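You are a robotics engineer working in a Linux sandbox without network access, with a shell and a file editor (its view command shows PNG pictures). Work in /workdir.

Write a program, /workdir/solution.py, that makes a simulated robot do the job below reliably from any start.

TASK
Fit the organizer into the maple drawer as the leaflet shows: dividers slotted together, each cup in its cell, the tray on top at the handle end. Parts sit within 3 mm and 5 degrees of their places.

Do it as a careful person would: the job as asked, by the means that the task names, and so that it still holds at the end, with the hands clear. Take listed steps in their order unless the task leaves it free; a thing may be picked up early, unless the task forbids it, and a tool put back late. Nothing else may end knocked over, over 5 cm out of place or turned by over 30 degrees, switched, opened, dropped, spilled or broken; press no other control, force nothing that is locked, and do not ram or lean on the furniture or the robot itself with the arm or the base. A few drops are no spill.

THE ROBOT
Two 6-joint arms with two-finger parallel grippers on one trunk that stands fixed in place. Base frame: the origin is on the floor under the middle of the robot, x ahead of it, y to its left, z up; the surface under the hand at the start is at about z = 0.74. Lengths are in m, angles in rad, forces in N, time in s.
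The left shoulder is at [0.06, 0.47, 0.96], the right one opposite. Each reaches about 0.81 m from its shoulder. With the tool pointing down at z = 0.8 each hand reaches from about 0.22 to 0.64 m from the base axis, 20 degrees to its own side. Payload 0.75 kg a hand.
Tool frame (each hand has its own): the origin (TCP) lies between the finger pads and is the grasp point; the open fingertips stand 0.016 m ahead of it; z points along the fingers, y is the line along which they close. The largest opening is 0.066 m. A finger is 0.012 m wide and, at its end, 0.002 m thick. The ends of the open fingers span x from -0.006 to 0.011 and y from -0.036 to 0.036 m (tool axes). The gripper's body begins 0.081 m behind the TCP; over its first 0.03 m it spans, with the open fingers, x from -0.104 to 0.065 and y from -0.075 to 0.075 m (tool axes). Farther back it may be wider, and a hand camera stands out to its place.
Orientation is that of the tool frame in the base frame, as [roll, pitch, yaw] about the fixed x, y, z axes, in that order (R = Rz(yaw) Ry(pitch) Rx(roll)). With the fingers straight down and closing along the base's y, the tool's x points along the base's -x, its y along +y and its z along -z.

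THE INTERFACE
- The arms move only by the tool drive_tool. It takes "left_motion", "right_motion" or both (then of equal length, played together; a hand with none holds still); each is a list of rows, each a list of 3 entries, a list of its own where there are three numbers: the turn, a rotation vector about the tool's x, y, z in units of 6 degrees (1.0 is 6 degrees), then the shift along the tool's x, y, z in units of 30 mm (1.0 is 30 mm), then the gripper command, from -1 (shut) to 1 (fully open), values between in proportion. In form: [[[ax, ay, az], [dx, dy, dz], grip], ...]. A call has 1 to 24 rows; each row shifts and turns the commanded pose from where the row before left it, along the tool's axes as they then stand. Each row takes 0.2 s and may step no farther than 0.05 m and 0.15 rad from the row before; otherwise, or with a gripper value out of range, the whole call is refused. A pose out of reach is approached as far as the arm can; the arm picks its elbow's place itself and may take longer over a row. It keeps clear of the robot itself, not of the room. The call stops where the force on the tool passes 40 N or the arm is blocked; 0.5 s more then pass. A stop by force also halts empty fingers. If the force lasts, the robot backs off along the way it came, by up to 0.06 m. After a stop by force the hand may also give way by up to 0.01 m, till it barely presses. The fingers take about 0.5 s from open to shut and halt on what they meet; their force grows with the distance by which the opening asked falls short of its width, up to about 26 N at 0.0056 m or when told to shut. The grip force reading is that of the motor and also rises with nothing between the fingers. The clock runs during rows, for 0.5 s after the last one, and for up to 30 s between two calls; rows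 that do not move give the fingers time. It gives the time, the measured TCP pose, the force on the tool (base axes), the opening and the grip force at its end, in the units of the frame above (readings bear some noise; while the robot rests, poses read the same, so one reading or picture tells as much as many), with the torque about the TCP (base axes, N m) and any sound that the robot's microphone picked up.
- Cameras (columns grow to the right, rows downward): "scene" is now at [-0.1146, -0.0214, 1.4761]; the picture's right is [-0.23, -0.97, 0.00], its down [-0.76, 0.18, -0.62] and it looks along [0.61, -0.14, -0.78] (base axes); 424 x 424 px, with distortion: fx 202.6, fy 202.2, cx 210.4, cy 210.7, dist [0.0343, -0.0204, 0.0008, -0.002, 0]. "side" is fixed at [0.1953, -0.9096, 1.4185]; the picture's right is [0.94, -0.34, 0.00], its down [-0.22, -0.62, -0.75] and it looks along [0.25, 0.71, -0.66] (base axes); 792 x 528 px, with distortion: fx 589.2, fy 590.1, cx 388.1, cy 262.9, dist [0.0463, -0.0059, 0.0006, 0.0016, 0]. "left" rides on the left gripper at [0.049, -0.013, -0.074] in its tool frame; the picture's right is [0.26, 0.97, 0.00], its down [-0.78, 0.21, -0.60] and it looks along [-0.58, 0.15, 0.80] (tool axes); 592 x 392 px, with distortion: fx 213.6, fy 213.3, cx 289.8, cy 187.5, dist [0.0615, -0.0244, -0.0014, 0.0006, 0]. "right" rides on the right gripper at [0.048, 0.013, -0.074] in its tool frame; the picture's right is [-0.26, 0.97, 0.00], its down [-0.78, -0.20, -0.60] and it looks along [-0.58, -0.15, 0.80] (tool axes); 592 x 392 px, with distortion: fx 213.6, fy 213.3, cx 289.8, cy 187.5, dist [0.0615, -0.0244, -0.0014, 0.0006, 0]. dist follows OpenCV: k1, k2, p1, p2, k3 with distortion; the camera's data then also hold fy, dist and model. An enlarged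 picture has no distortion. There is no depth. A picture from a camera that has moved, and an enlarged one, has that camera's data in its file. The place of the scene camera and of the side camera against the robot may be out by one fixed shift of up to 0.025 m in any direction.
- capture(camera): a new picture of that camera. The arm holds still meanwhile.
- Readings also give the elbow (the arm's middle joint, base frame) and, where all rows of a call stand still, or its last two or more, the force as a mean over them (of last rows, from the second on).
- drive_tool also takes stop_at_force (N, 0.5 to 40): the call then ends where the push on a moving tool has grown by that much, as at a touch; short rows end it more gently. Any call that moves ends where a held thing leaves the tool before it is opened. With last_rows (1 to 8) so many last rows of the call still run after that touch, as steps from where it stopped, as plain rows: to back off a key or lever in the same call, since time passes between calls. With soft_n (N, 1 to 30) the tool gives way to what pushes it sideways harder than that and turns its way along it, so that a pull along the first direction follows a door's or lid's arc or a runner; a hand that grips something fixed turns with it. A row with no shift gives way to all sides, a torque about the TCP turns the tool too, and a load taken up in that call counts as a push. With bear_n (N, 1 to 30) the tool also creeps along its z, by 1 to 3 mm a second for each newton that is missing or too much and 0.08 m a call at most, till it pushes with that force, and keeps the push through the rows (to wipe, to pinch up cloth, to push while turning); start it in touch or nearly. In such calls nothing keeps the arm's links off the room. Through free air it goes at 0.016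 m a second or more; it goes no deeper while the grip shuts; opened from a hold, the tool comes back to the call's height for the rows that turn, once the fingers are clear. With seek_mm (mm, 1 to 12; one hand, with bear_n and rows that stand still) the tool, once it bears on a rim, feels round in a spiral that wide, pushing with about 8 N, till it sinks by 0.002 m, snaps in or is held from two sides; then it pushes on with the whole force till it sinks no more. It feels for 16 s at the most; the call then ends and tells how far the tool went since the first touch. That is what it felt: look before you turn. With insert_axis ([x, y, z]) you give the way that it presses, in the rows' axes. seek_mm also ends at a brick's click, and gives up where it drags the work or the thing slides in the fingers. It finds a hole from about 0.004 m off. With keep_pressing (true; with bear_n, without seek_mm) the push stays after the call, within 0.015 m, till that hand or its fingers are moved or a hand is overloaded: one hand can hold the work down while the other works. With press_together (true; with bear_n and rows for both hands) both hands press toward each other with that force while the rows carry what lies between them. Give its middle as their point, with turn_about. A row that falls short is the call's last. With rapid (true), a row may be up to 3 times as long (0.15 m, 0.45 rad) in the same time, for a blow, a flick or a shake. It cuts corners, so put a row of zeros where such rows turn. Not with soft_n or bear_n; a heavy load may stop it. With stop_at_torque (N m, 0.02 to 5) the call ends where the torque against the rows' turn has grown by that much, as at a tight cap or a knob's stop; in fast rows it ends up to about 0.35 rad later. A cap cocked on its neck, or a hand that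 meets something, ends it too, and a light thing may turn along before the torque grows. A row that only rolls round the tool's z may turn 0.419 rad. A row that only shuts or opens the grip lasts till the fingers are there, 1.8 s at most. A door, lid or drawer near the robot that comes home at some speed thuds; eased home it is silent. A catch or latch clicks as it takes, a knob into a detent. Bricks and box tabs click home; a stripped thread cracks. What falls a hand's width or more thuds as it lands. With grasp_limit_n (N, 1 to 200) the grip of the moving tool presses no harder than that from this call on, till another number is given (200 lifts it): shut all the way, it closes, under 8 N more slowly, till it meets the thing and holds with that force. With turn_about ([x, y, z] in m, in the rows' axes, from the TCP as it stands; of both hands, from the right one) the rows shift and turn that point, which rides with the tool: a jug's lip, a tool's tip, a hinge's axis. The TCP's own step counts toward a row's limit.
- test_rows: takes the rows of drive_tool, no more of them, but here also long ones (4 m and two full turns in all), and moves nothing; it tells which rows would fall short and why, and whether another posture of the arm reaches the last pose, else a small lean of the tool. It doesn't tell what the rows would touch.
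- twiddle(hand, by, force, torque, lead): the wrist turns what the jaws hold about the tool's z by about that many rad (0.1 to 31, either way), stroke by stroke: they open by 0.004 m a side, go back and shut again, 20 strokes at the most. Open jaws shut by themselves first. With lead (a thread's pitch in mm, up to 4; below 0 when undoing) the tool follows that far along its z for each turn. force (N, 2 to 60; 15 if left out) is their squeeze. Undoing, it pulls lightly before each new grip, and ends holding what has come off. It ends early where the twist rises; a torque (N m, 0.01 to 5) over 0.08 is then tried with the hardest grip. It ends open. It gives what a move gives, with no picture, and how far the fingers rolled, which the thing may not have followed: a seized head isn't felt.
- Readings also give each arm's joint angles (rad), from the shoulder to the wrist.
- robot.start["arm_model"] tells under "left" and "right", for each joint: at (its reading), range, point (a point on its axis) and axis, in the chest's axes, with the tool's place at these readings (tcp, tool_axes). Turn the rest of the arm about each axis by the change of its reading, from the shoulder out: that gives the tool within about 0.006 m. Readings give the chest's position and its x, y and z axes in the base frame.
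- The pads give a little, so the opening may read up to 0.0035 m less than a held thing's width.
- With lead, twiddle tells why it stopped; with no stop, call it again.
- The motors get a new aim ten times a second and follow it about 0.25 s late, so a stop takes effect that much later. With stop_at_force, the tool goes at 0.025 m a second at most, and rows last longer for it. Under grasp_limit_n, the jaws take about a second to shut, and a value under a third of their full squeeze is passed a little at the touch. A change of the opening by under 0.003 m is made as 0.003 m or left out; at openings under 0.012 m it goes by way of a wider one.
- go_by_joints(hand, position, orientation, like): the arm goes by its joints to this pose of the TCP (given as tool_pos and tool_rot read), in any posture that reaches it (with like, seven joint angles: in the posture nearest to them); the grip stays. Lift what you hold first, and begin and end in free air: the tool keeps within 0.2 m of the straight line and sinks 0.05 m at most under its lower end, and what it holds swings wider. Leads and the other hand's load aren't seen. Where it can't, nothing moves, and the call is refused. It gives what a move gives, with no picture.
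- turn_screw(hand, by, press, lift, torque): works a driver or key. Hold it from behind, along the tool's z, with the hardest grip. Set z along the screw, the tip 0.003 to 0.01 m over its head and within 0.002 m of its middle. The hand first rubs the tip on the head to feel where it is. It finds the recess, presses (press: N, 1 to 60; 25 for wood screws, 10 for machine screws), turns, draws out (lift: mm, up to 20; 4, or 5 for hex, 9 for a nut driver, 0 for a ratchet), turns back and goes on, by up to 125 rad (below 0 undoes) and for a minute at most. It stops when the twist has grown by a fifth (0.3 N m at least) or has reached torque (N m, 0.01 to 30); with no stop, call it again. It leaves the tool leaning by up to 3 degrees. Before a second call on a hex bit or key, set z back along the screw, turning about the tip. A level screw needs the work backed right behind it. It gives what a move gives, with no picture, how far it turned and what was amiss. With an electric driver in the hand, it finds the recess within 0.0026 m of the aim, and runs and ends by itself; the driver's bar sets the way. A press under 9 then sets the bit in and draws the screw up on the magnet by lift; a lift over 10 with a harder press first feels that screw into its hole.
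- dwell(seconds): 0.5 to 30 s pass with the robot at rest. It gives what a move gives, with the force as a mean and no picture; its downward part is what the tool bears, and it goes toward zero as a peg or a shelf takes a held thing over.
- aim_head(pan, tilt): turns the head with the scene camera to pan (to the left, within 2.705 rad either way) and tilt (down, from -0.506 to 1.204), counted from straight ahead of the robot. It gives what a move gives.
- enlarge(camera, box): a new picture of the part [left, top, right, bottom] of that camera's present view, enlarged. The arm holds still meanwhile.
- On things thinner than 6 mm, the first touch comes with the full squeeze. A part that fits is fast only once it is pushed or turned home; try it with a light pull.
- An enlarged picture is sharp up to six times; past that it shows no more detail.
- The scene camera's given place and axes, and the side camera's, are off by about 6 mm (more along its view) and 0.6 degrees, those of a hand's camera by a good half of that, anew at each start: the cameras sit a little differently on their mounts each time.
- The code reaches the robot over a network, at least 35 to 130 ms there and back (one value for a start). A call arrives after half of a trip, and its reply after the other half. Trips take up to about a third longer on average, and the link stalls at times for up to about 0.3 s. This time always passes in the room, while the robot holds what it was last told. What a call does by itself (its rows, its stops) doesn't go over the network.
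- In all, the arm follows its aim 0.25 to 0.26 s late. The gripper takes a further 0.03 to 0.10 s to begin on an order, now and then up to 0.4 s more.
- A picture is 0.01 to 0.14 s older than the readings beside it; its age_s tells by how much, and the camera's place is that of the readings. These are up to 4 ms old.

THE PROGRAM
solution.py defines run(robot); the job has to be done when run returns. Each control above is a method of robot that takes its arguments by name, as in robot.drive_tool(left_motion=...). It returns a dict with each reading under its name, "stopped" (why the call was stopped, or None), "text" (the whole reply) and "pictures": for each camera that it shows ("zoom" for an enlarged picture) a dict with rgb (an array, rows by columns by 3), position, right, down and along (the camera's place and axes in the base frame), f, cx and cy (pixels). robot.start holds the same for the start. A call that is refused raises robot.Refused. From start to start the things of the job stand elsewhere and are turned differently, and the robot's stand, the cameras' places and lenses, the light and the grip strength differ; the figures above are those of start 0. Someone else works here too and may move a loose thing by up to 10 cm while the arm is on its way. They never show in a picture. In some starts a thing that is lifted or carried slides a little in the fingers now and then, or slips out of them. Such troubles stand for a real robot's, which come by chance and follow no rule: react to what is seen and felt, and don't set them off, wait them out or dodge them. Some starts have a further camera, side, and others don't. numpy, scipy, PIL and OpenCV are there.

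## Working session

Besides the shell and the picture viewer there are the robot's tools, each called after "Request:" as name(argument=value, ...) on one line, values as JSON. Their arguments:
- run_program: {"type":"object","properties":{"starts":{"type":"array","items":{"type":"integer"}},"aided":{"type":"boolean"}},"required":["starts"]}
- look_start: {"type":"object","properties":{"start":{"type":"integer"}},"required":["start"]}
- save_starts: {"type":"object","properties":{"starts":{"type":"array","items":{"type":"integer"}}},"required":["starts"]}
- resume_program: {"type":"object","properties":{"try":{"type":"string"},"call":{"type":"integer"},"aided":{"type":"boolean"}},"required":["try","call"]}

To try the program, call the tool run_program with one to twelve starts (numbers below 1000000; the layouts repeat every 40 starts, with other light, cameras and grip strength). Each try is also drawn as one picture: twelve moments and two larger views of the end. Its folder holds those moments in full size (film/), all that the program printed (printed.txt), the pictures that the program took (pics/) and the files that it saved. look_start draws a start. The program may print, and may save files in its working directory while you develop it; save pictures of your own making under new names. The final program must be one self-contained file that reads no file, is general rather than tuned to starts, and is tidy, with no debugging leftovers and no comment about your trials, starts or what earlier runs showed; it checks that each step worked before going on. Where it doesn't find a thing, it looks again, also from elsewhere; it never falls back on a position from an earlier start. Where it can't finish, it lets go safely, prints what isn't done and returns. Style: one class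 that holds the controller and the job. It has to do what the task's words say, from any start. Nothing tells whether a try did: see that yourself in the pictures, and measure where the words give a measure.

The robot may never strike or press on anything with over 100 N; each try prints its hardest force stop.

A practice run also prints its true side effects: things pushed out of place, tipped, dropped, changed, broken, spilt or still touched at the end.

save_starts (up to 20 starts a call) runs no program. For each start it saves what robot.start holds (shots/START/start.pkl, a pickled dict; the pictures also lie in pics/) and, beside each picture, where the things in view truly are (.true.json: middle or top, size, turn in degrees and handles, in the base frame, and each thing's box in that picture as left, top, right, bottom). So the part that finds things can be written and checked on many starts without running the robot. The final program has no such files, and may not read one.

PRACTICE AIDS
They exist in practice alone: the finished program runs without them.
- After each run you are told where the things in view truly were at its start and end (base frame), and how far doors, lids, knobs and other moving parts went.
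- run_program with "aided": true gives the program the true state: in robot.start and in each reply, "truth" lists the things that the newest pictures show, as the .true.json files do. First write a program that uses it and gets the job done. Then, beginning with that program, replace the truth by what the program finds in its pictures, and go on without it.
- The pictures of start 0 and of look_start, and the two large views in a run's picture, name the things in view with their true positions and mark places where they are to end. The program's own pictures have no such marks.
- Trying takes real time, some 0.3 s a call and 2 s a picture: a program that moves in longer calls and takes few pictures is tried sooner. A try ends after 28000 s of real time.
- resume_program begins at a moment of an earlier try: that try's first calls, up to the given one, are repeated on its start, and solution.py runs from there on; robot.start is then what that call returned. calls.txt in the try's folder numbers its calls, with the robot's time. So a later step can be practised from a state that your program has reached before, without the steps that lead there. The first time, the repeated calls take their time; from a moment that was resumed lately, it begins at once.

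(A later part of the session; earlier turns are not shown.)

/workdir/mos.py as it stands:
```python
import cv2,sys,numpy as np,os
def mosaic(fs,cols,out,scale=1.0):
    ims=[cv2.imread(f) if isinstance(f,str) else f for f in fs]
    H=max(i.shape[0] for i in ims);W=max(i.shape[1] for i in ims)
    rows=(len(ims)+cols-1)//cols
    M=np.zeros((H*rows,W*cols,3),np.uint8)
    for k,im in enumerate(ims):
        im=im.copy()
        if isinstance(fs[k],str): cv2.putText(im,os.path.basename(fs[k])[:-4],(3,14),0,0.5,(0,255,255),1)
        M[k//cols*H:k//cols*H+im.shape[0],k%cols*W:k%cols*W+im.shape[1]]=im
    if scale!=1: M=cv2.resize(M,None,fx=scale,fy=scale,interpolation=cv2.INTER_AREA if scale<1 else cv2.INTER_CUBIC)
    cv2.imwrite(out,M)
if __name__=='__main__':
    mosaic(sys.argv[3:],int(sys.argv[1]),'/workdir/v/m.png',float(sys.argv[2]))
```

View /workdir/v/m1.png

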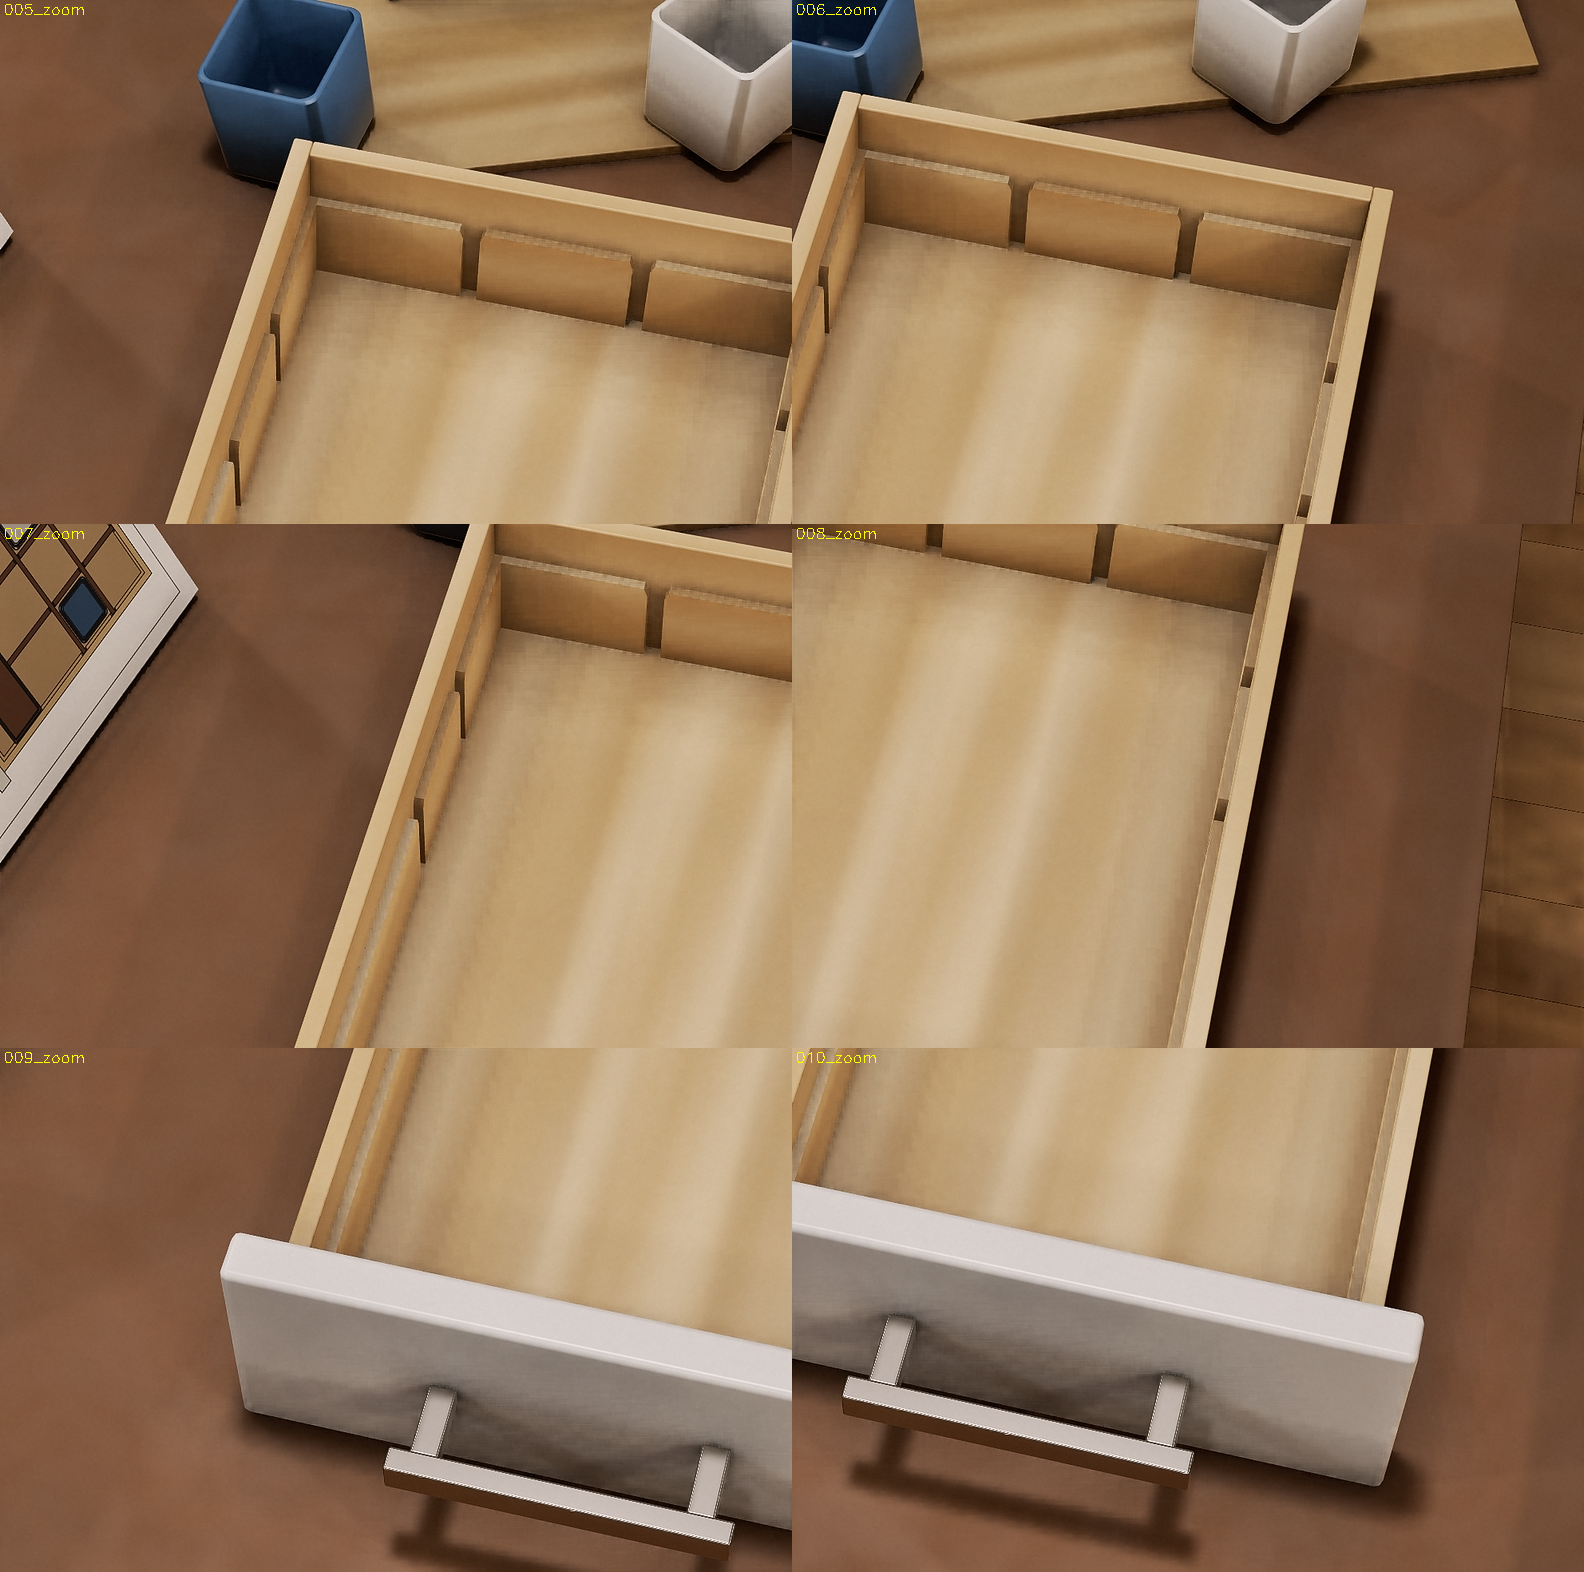

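View /workdir/v/m.png

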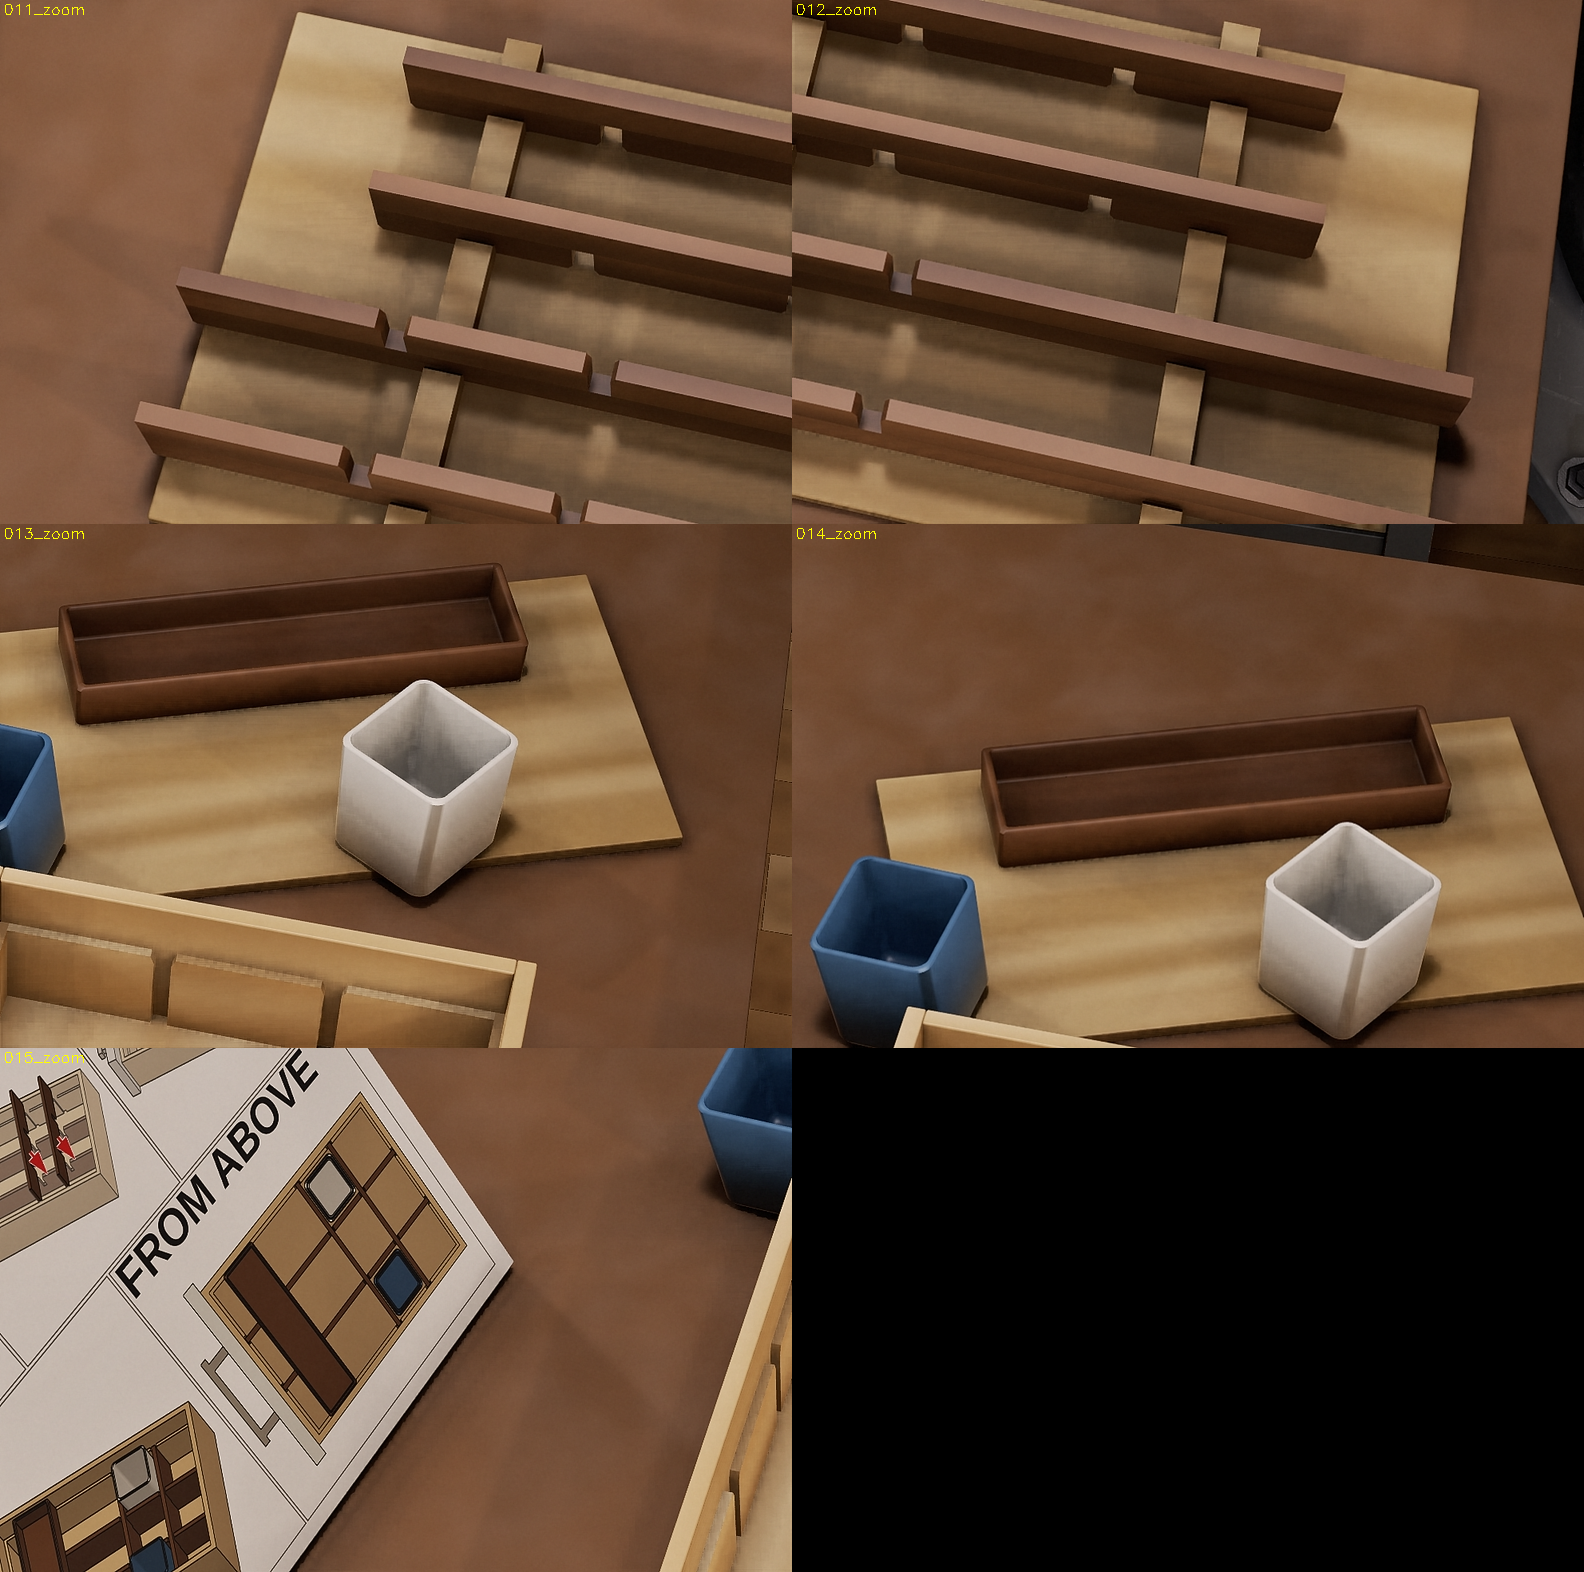

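```bash
cd /workdir; cd runs/006_start11/pics; ls *zoom.png; python3 /workdir/mos.py 2 1 $(ls *zoom.png | tail -n 4)
```

```text
005_zoom.png
006_zoom.png
007_zoom.png
008_zoom.png
009_zoom.png
010_zoom.png
011_zoom.png
012_zoom.png
013_zoom.png
014_zoom.png
015_zoom.png
016_zoom.png
017_zoom.png
018_zoom.png
```

View /workdir/v/m.png

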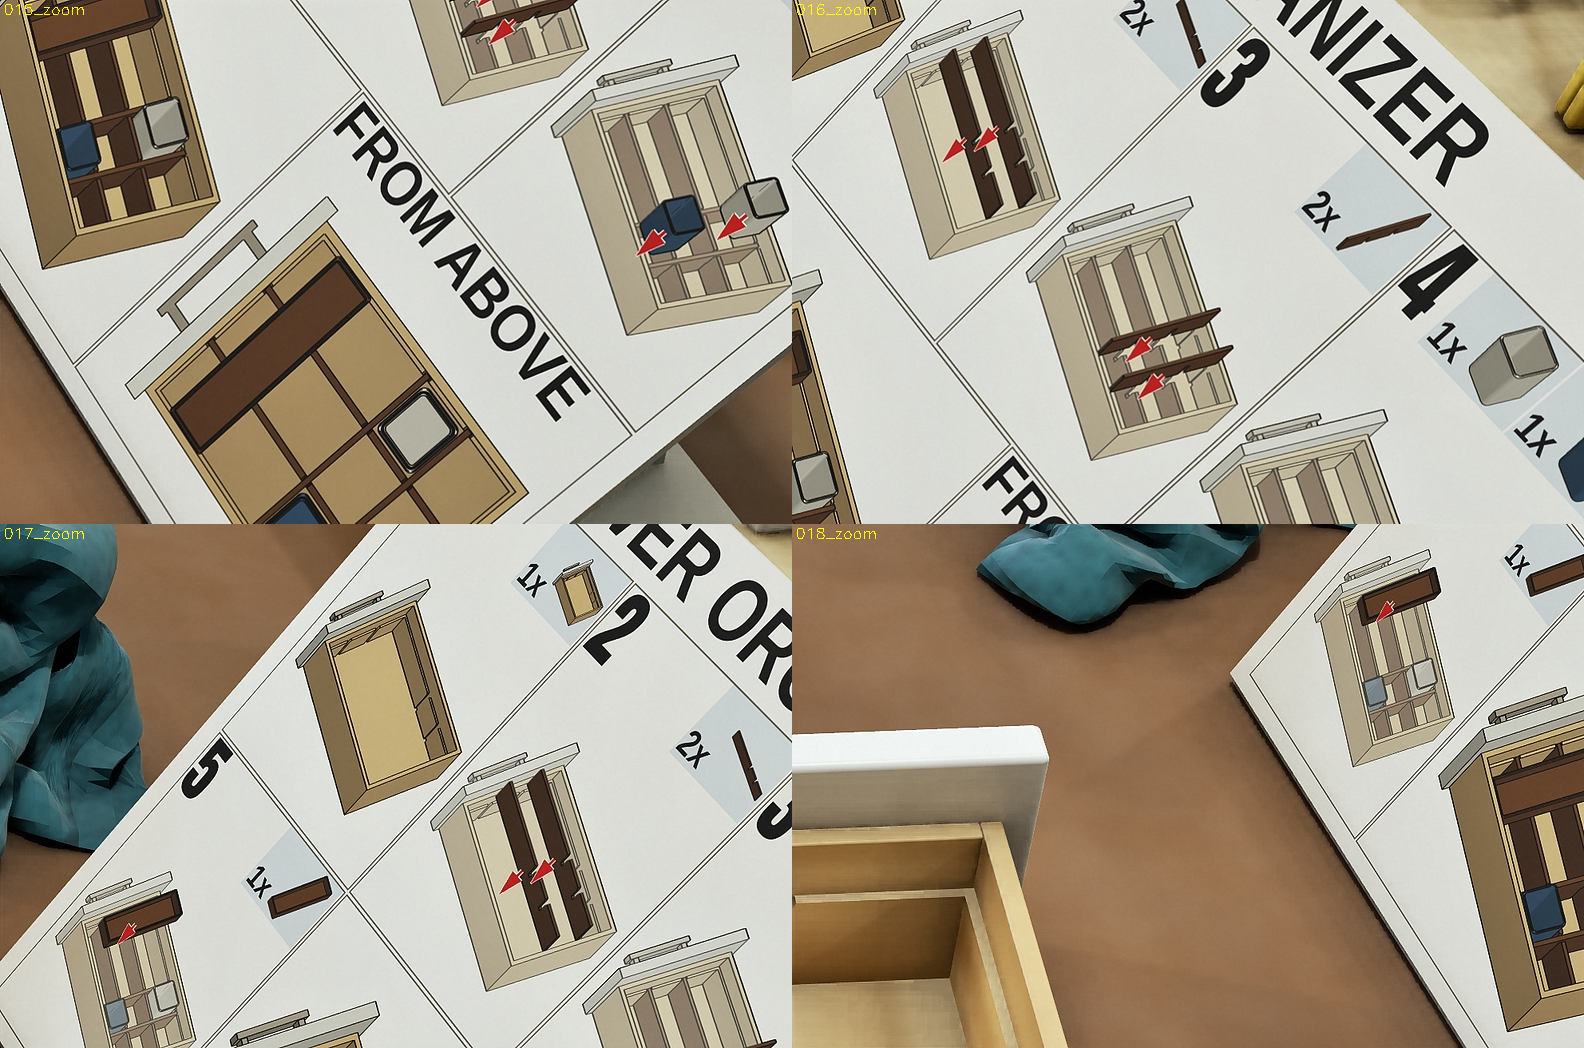

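```bash
cd /workdir; cat > rect.py <<'E'
import cv2,numpy as np
im=cv2.imread('runs/005_start0/pics/001_zoom.png')
# outer box corners: front-top, rear-top, rear-bottom, front-bottom
src=np.float32([[295.6,119.0],[580.5,285.3],[447.3,491.0],[175.0,316.5]])
S=4
def P(x,y): return [(x+230)*S,(135-y)*S]
dst=np.float32([P(-163,113),P(163,113),P(163,-113),P(-163,-113)])
H=cv2.getPerspectiveTransform(src,dst)
o=cv2.warpPerspective(im,H,(410*S,270*S),flags=cv2.INTER_CUBIC)
cv2.imwrite('v/plan.png',o)
g=cv2.cvtColor(o,cv2.COLOR_BGR2GRAY).astype(float)
from scipy.signal import find_peaks
for y in (70,15,0,-15,-70,50):
    r=g[int((135-y)*S)-12:int((135-y)*S)+12].mean(0)
    pk,_=find_peaks(-r,prominence=5); print('y',y,np.round(pk/S-230,1))
for x in (-170,-140,-100,-30,50,125):
    r=g[:,int((x+230)*S)-12:int((x+230)*S)+12].mean(1)
    pk,_=find_peaks(-r,prominence=5); print('x',x,np.round(135-pk/S,1))
E
python3 rect.py
```

```text
y 70 [-184.  -180.8 -165.  -162.  -157.2 -153.  -143.5 -130.2 -127.5  -79.
  -76.    12.    15.2   20.2   25.5   41.2   76.    78.8   81.    86.5
  147.8  150.8  154.5  159.5  162.8  172.8]
y 15 [-218.5 -215.8 -210.5 -205.8 -183.2 -180.  -164.5 -161.2 -156.5 -152.5
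 -148.  -129.8 -127.   -78.5  -75.8   -2.    15.5   20.5   32.5   81.2
   86.5  147.8  150.5  154.5  159.8  162.5  178. ]
y 0 [-2.185e+02 -2.155e+02 -2.102e+02 -2.045e+02 -1.830e+02 -1.785e+02
 -1.642e+02 -1.610e+02 -1.565e+02 -1.522e+02 -1.448e+02 -1.295e+02
 -1.268e+02 -7.820e+01 -7.550e+01  2.000e-01  1.550e+01  2.050e+01
  3.450e+01  8.120e+01  8.650e+01  1.472e+02  1.505e+02  1.545e+02
  1.572e+02  1.625e+02  1.658e+02]
y -15 [-218.2 -213.2 -210.2 -206.  -182.8 -179.5 -164.2 -159.8 -156.2 -152.2
 -149.  -129.5 -126.8  -78.2  -75.5   12.    15.5   20.5   29.8   81.2
   86.5  147.5  150.5  154.5  157.8  162.5  172. ]
y -70 [-182.2 -178.8 -163.5 -159.  -155.8 -151.5 -148.  -129.  -126.2  -77.8
  -75.   -25.8   15.8   20.8   24.2   76.5   81.    86.5  147.2  150.2
  154.2  159.   162.2  177.8]
y 50 [-219.  -214.8 -184.  -180.5 -164.8 -160.5 -157.  -152.8 -149.8 -130.
 -127.2  -78.8  -76.     7.5   15.2   20.2   25.8   76.    79.    81.
   86.5  146.8  150.5  154.5  158.   162.5  166. ]
x -170 [ 127.  -109.  -122.5]
x -140 [ 113.5  110.8  105.8  101.5   94.8   39.    33.8   -4.2  -31.2  -36.2
  -90.8  -98.  -102.2 -107.2 -110. ]
x -100 [ 113.5  108.5  104.8  100.5  -97.8 -101.8 -106.  -110.5]
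x -30 [ 113.2  110.5  105.5  101.2   97.8   38.2   33.   -25.5  -32.   -37.2
  -92.5  -99.5 -103.5 -108.8 -111.2]
x 50 [ 113.2  110.2  105.2  101.2   97.5   95.    89.5   44.5   42.    38.
   32.8   25.2  -32.8  -38.   -42.2  -94.5  -96.8 -100.5 -104.5 -107.5
 -112.5]
x 125 [ 113.2  109.5  109.   105.2  101.    79.2   37.5   32.2   29.   -33.5
  -38.8  -98.5 -101.2 -105.5 -110.8 -113.2]
```

View /workdir/v/plan.png

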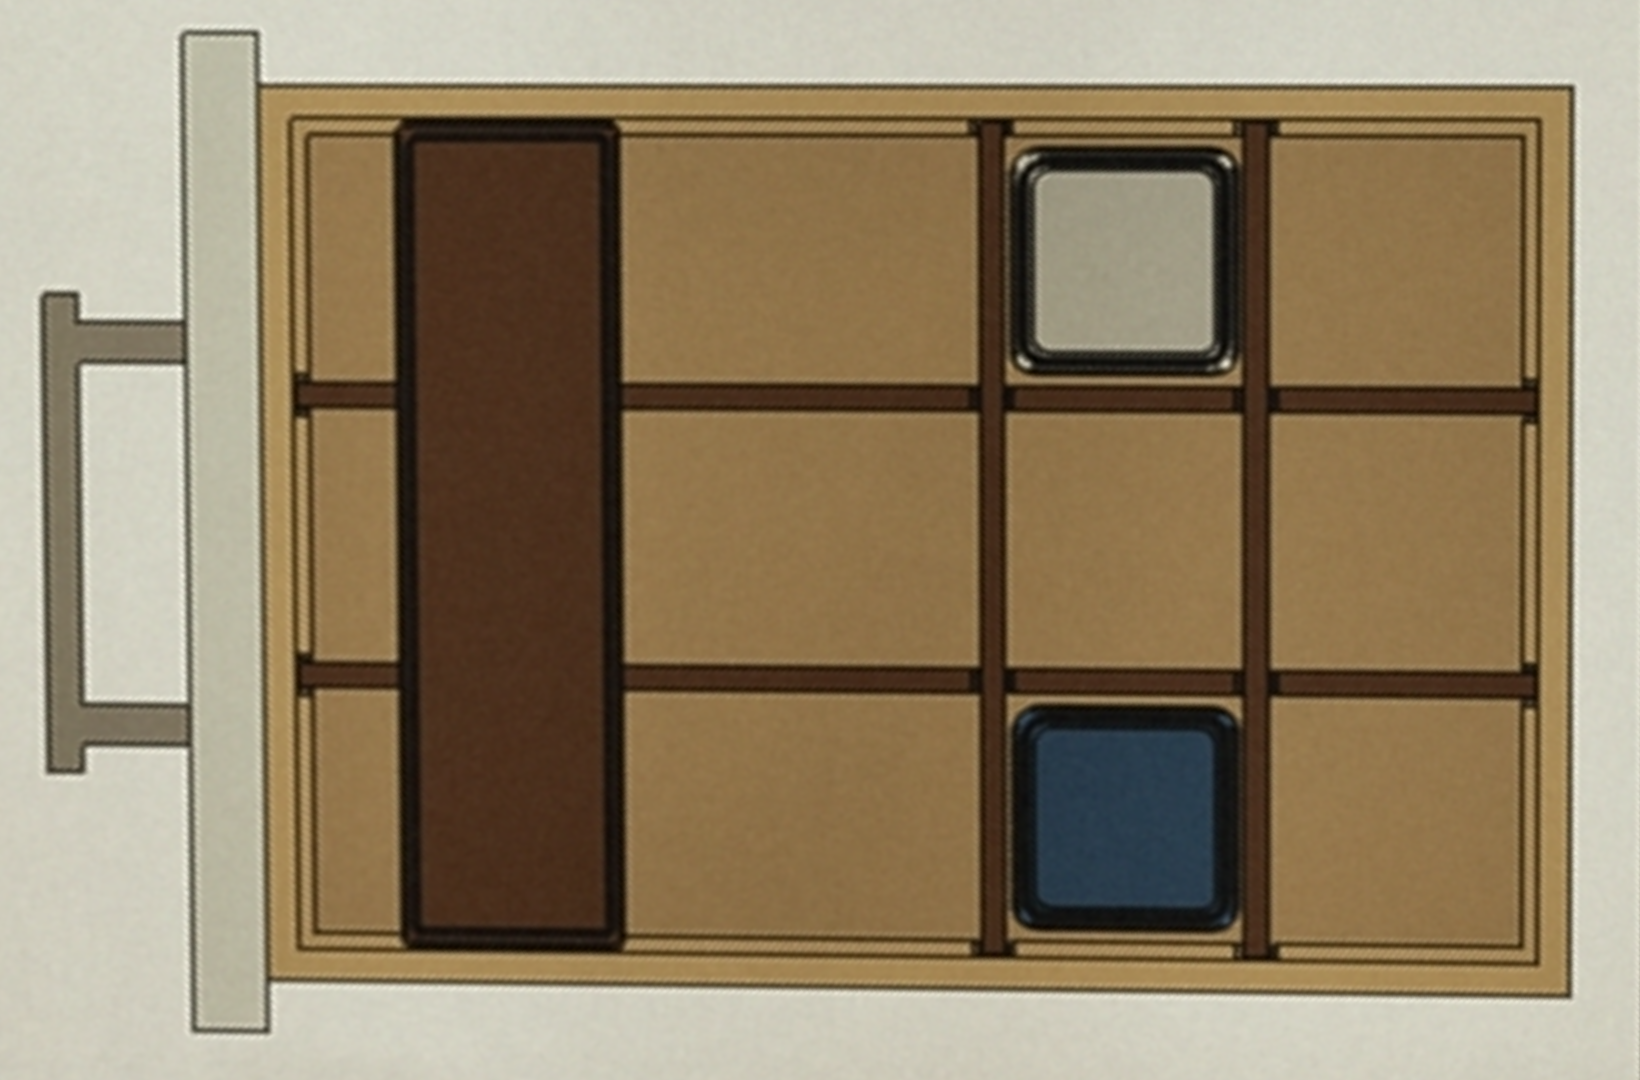

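```bash
cd /workdir; cat > rect.py <<'E'
import cv2,numpy as np
from scipy.optimize import least_squares
from scipy.signal import find_peaks
S=6
def P(x,y): return [(x+230)*S,(135-y)*S]
def do(fn,src):
    im=cv2.imread(fn)
    dst=np.float32([P(-162,112),P(162,112),P(162,-112),P(-162,-112)])
    H=cv2.getPerspectiveTransform(np.float32(src),dst)
    for it in range(4):
        o=cv2.warpPerspective(im,H,(410*S,270*S),flags=cv2.INTER_CUBIC)
        g=cv2.GaussianBlur(cv2.cvtColor(o,cv2.COLOR_BGR2GRAY).astype(float),(0,0),1.5)
        obs=[]
        w=int(3.3*S) if it<2 else int(1.5*S)
        for y0 in (112,-112):
            for x in np.arange(-150,150,5.):
                u,v=map(int,P(x,y0)); r=g[v-w:v+w+1,u-6:u+7].mean(1); k=np.argmin(r[1:-1])+1
                obs.append((u,v-w+k+0.5*(r[k-1]-r[k+1])/(r[k-1]-2*r[k]+r[k+1]+1e-9),1,P(0,y0)[1]))
        for x0 in (162,-162):
            for y in np.arange(-100,100,5.):
                u,v=map(int,P(x0,y)); r=g[v-6:v+7,u-w:u+w+1].mean(0); k=np.argmin(r[1:-1])+1
                obs.append((u-w+k+0.5*(r[k-1]-r[k+1])/(r[k-1]-2*r[k]+r[k+1]+1e-9),v,0,P(x0,0)[0]))
        obs=np.array(obs)
        def M(p): return np.eye(3)+np.array([[p[0]/1e3,p[1]/1e3,p[2]],[p[3]/1e3,p[4]/1e3,p[5]],[p[6]/1e6,p[7]/1e6,0]])
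        def res(p):
            q=cv2.perspectiveTransform(obs[None,:,:2].copy(),M(p))[0]
            return q[np.arange(len(obs)),obs[:,2].astype(int)]-obs[:,3]
        r=least_squares(res,np.zeros(8),loss='cauchy'); H=M(r.x)@H
    print(np.median(np.abs(r.fun)))
    o=cv2.warpPerspective(im,H,(410*S,270*S),flags=cv2.INTER_CUBIC)
    g=cv2.cvtColor(o,cv2.COLOR_BGR2GRAY).astype(float)
    for y in (70,15,-15,-70):
        r=g[int((135-y)*S)-60:int((135-y)*S)+60].mean(0)
        pk,_=find_peaks(-r,prominence=12); print('y',y,np.round(pk/S-230,1))
        d=np.gradient(r); a=int((230-140)*S); b=int((230-65)*S); print('   tray',(a+np.argmin(d[a:b]))/S-230,(a+np.argmax(d[a:b]))/S-230)
    for x in (-170,-140,-100,-30,50,125):
        r=g[:,int((x+230)*S)-30:int((x+230)*S)+30].mean(1)
        pk,_=find_peaks(-r,prominence=12); print('x',x,np.round(135-pk/S,1))
    return o
np.set_printoptions(suppress=True)
o=do('runs/005_start0/pics/001_zoom.png',[[296.6,119.0],[580.5,285.3],[447.3,491.0],[176.0,313.5]])
do('runs/006_start10/pics/015_zoom.png',[[201,245],[361,44.5],[466.5,198],[322,393]])
E
python3 rect.py
```

```text
0.035506148173737984
y 70 [-181.  -177.7 -162.  -154.  -149.8 -127.2  -73.    17.7   22.7   27.7
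   77.5   87.7  150.3  154.2  162. ]
   tray -128.5 -71.66666666666666
y 15 [-216.7 -208.5 -204.7 -181.  -177.7 -162.  -154.  -149.8 -127.2  -73.
   17.7   22.5   82.5   87.7  150.3  154.2  162. ]
   tray -128.5 -71.66666666666666
y -15 [-216.7 -208.5 -204.7 -181.  -177.5 -162.  -154.2 -149.8 -127.2  -73.
   17.7   22.7   82.5   87.7  150.3  154.2  162. ]
   tray -128.5 -71.66666666666666
y -70 [-181.  -177.7 -162.  -154.  -149.8 -127.   -73.   -22.5   17.7   22.5
   26.    77.5   87.7  150.3  154.2  162. ]
   tray -128.5 -71.66666666666666
x -170 [ 125.3 -122.3 -125.2]
x -140 [ 112.   104.2  100.2   37.7   32.5  -32.5  -37.7 -100.  -104.2 -109.2
 -112. ]
x -100 [ 112.   103.3   99.2  -99.3 -103.2 -112. ]
x -30 [ 112.   104.2  100.    37.8   32.5  -32.5  -37.7 -100.  -104.2 -112. ]
x 50 [ 112.   104.2  100.2   96.7   94.    44.2   41.7   37.8   32.5  -32.5
  -37.7  -41.8  -96.3 -100.  -104.2 -112. ]
x 125 [ 112.   104.2  100.    37.8   32.5  -32.5  -37.7 -100.  -104.2 -109.3
 -112. ]
0.10941604255253878
y 70 [-180.8 -177.8 -162.  -157.2 -154.  -149.8 -146.8 -127.3 -124.   -76.
  -72.7  -68.8   17.5   22.5   27.7   33.7   77.5   87.8   91.7  150.3
  154.2  158.5  162.   165.7]
   tray -128.5 -71.5
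y 15 [-216.8 -213.8 -208.3 -184.  -180.8 -177.8 -162.  -157.2 -154.  -149.8
 -146.7 -127.3 -124.   -75.8  -72.7   14.    17.5   22.7   26.3   82.5
   87.8  146.8  150.3  154.2  158.5  162.   165.7]
   tray -128.5 -71.5
y -15 [-216.8 -211.2 -208.3 -205.  -180.8 -177.8 -162.  -157.2 -154.  -149.8
 -146.7 -127.3 -124.   -75.8  -72.7   13.8   17.7   22.7   26.3   82.5
   87.8  146.8  150.3  154.2  158.5  162.   165.7]
   tray -128.5 -71.5
y -70 [-180.8 -177.7 -162.  -157.3 -154.  -149.8 -146.7 -127.3 -124.2  -75.8
  -72.7  -68.8   17.7   22.5   25.8   79.7   87.8  146.8  150.3  154.2
  158.3  162.   165.7]
   tray -128.5 -71.5
x -170 [ 125.2 -122.  -125.2]
x -140 [ 112.   107.   104.2  100.    97.2   37.8   32.3  -29.   -32.3  -37.8
  -96.8 -100.  -104.2 -109.  -112. ]
x -100 [ 112.   107.   103.7   99.   -99.2 -103.5 -109.  -112. ]
x -30 [ 112.   107.2  104.2  100.    97.2   37.8   32.3  -29.   -32.3  -37.8
  -96.8 -100.  -104.2 -109.  -112. ]
x 50 [ 112.   107.2  104.2  100.    96.7   92.    88.5   44.2   41.5   37.8
   32.3   29.2  -32.3  -37.8  -41.5  -96.5 -100.  -104.2 -109.  -112. ]
x 125 [ 112.   107.2  104.2  100.    97.    37.8   32.3   29.   -32.3  -37.8
  -96.8 -100.  -104.2 -108.8 -112. ]
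```

```bash
cd /workdir; python3 -c "
import cv2,numpy as np
from mos import mosaic
def c(f,x,y,w=130,h=100,g=1):
    im=cv2.imread(f)[max(0,y-h//2):y+h//2,max(0,x-w//2):x+w//2]
    im=(255*(im/255.)**g).astype(np.uint8)
    return cv2.resize(im,None,fx=4,fy=4,interpolation=cv2.INTER_CUBIC)
a='runs/006_start10/pics/';b='runs/006_start11/pics/'
mosaic([c(a+'012_zoom.png',530,105,g=.5),c(a+'012_zoom.png',655,400,g=.5),c(a+'011_zoom.png',395,335,g=.5),c(a+'011_zoom.png',590,260,g=.5),c(a+'005_zoom.png',470,270,h=110),c(a+'011_zoom.png',190,300,g=.5)],3,'v/m1.png')
mosaic([b+'011_zoom.png',b+'012_zoom.png',b+'009_zoom.png',b+'013_zoom.png'],2,'v/m.png')
"
```

```text
(no output)
```

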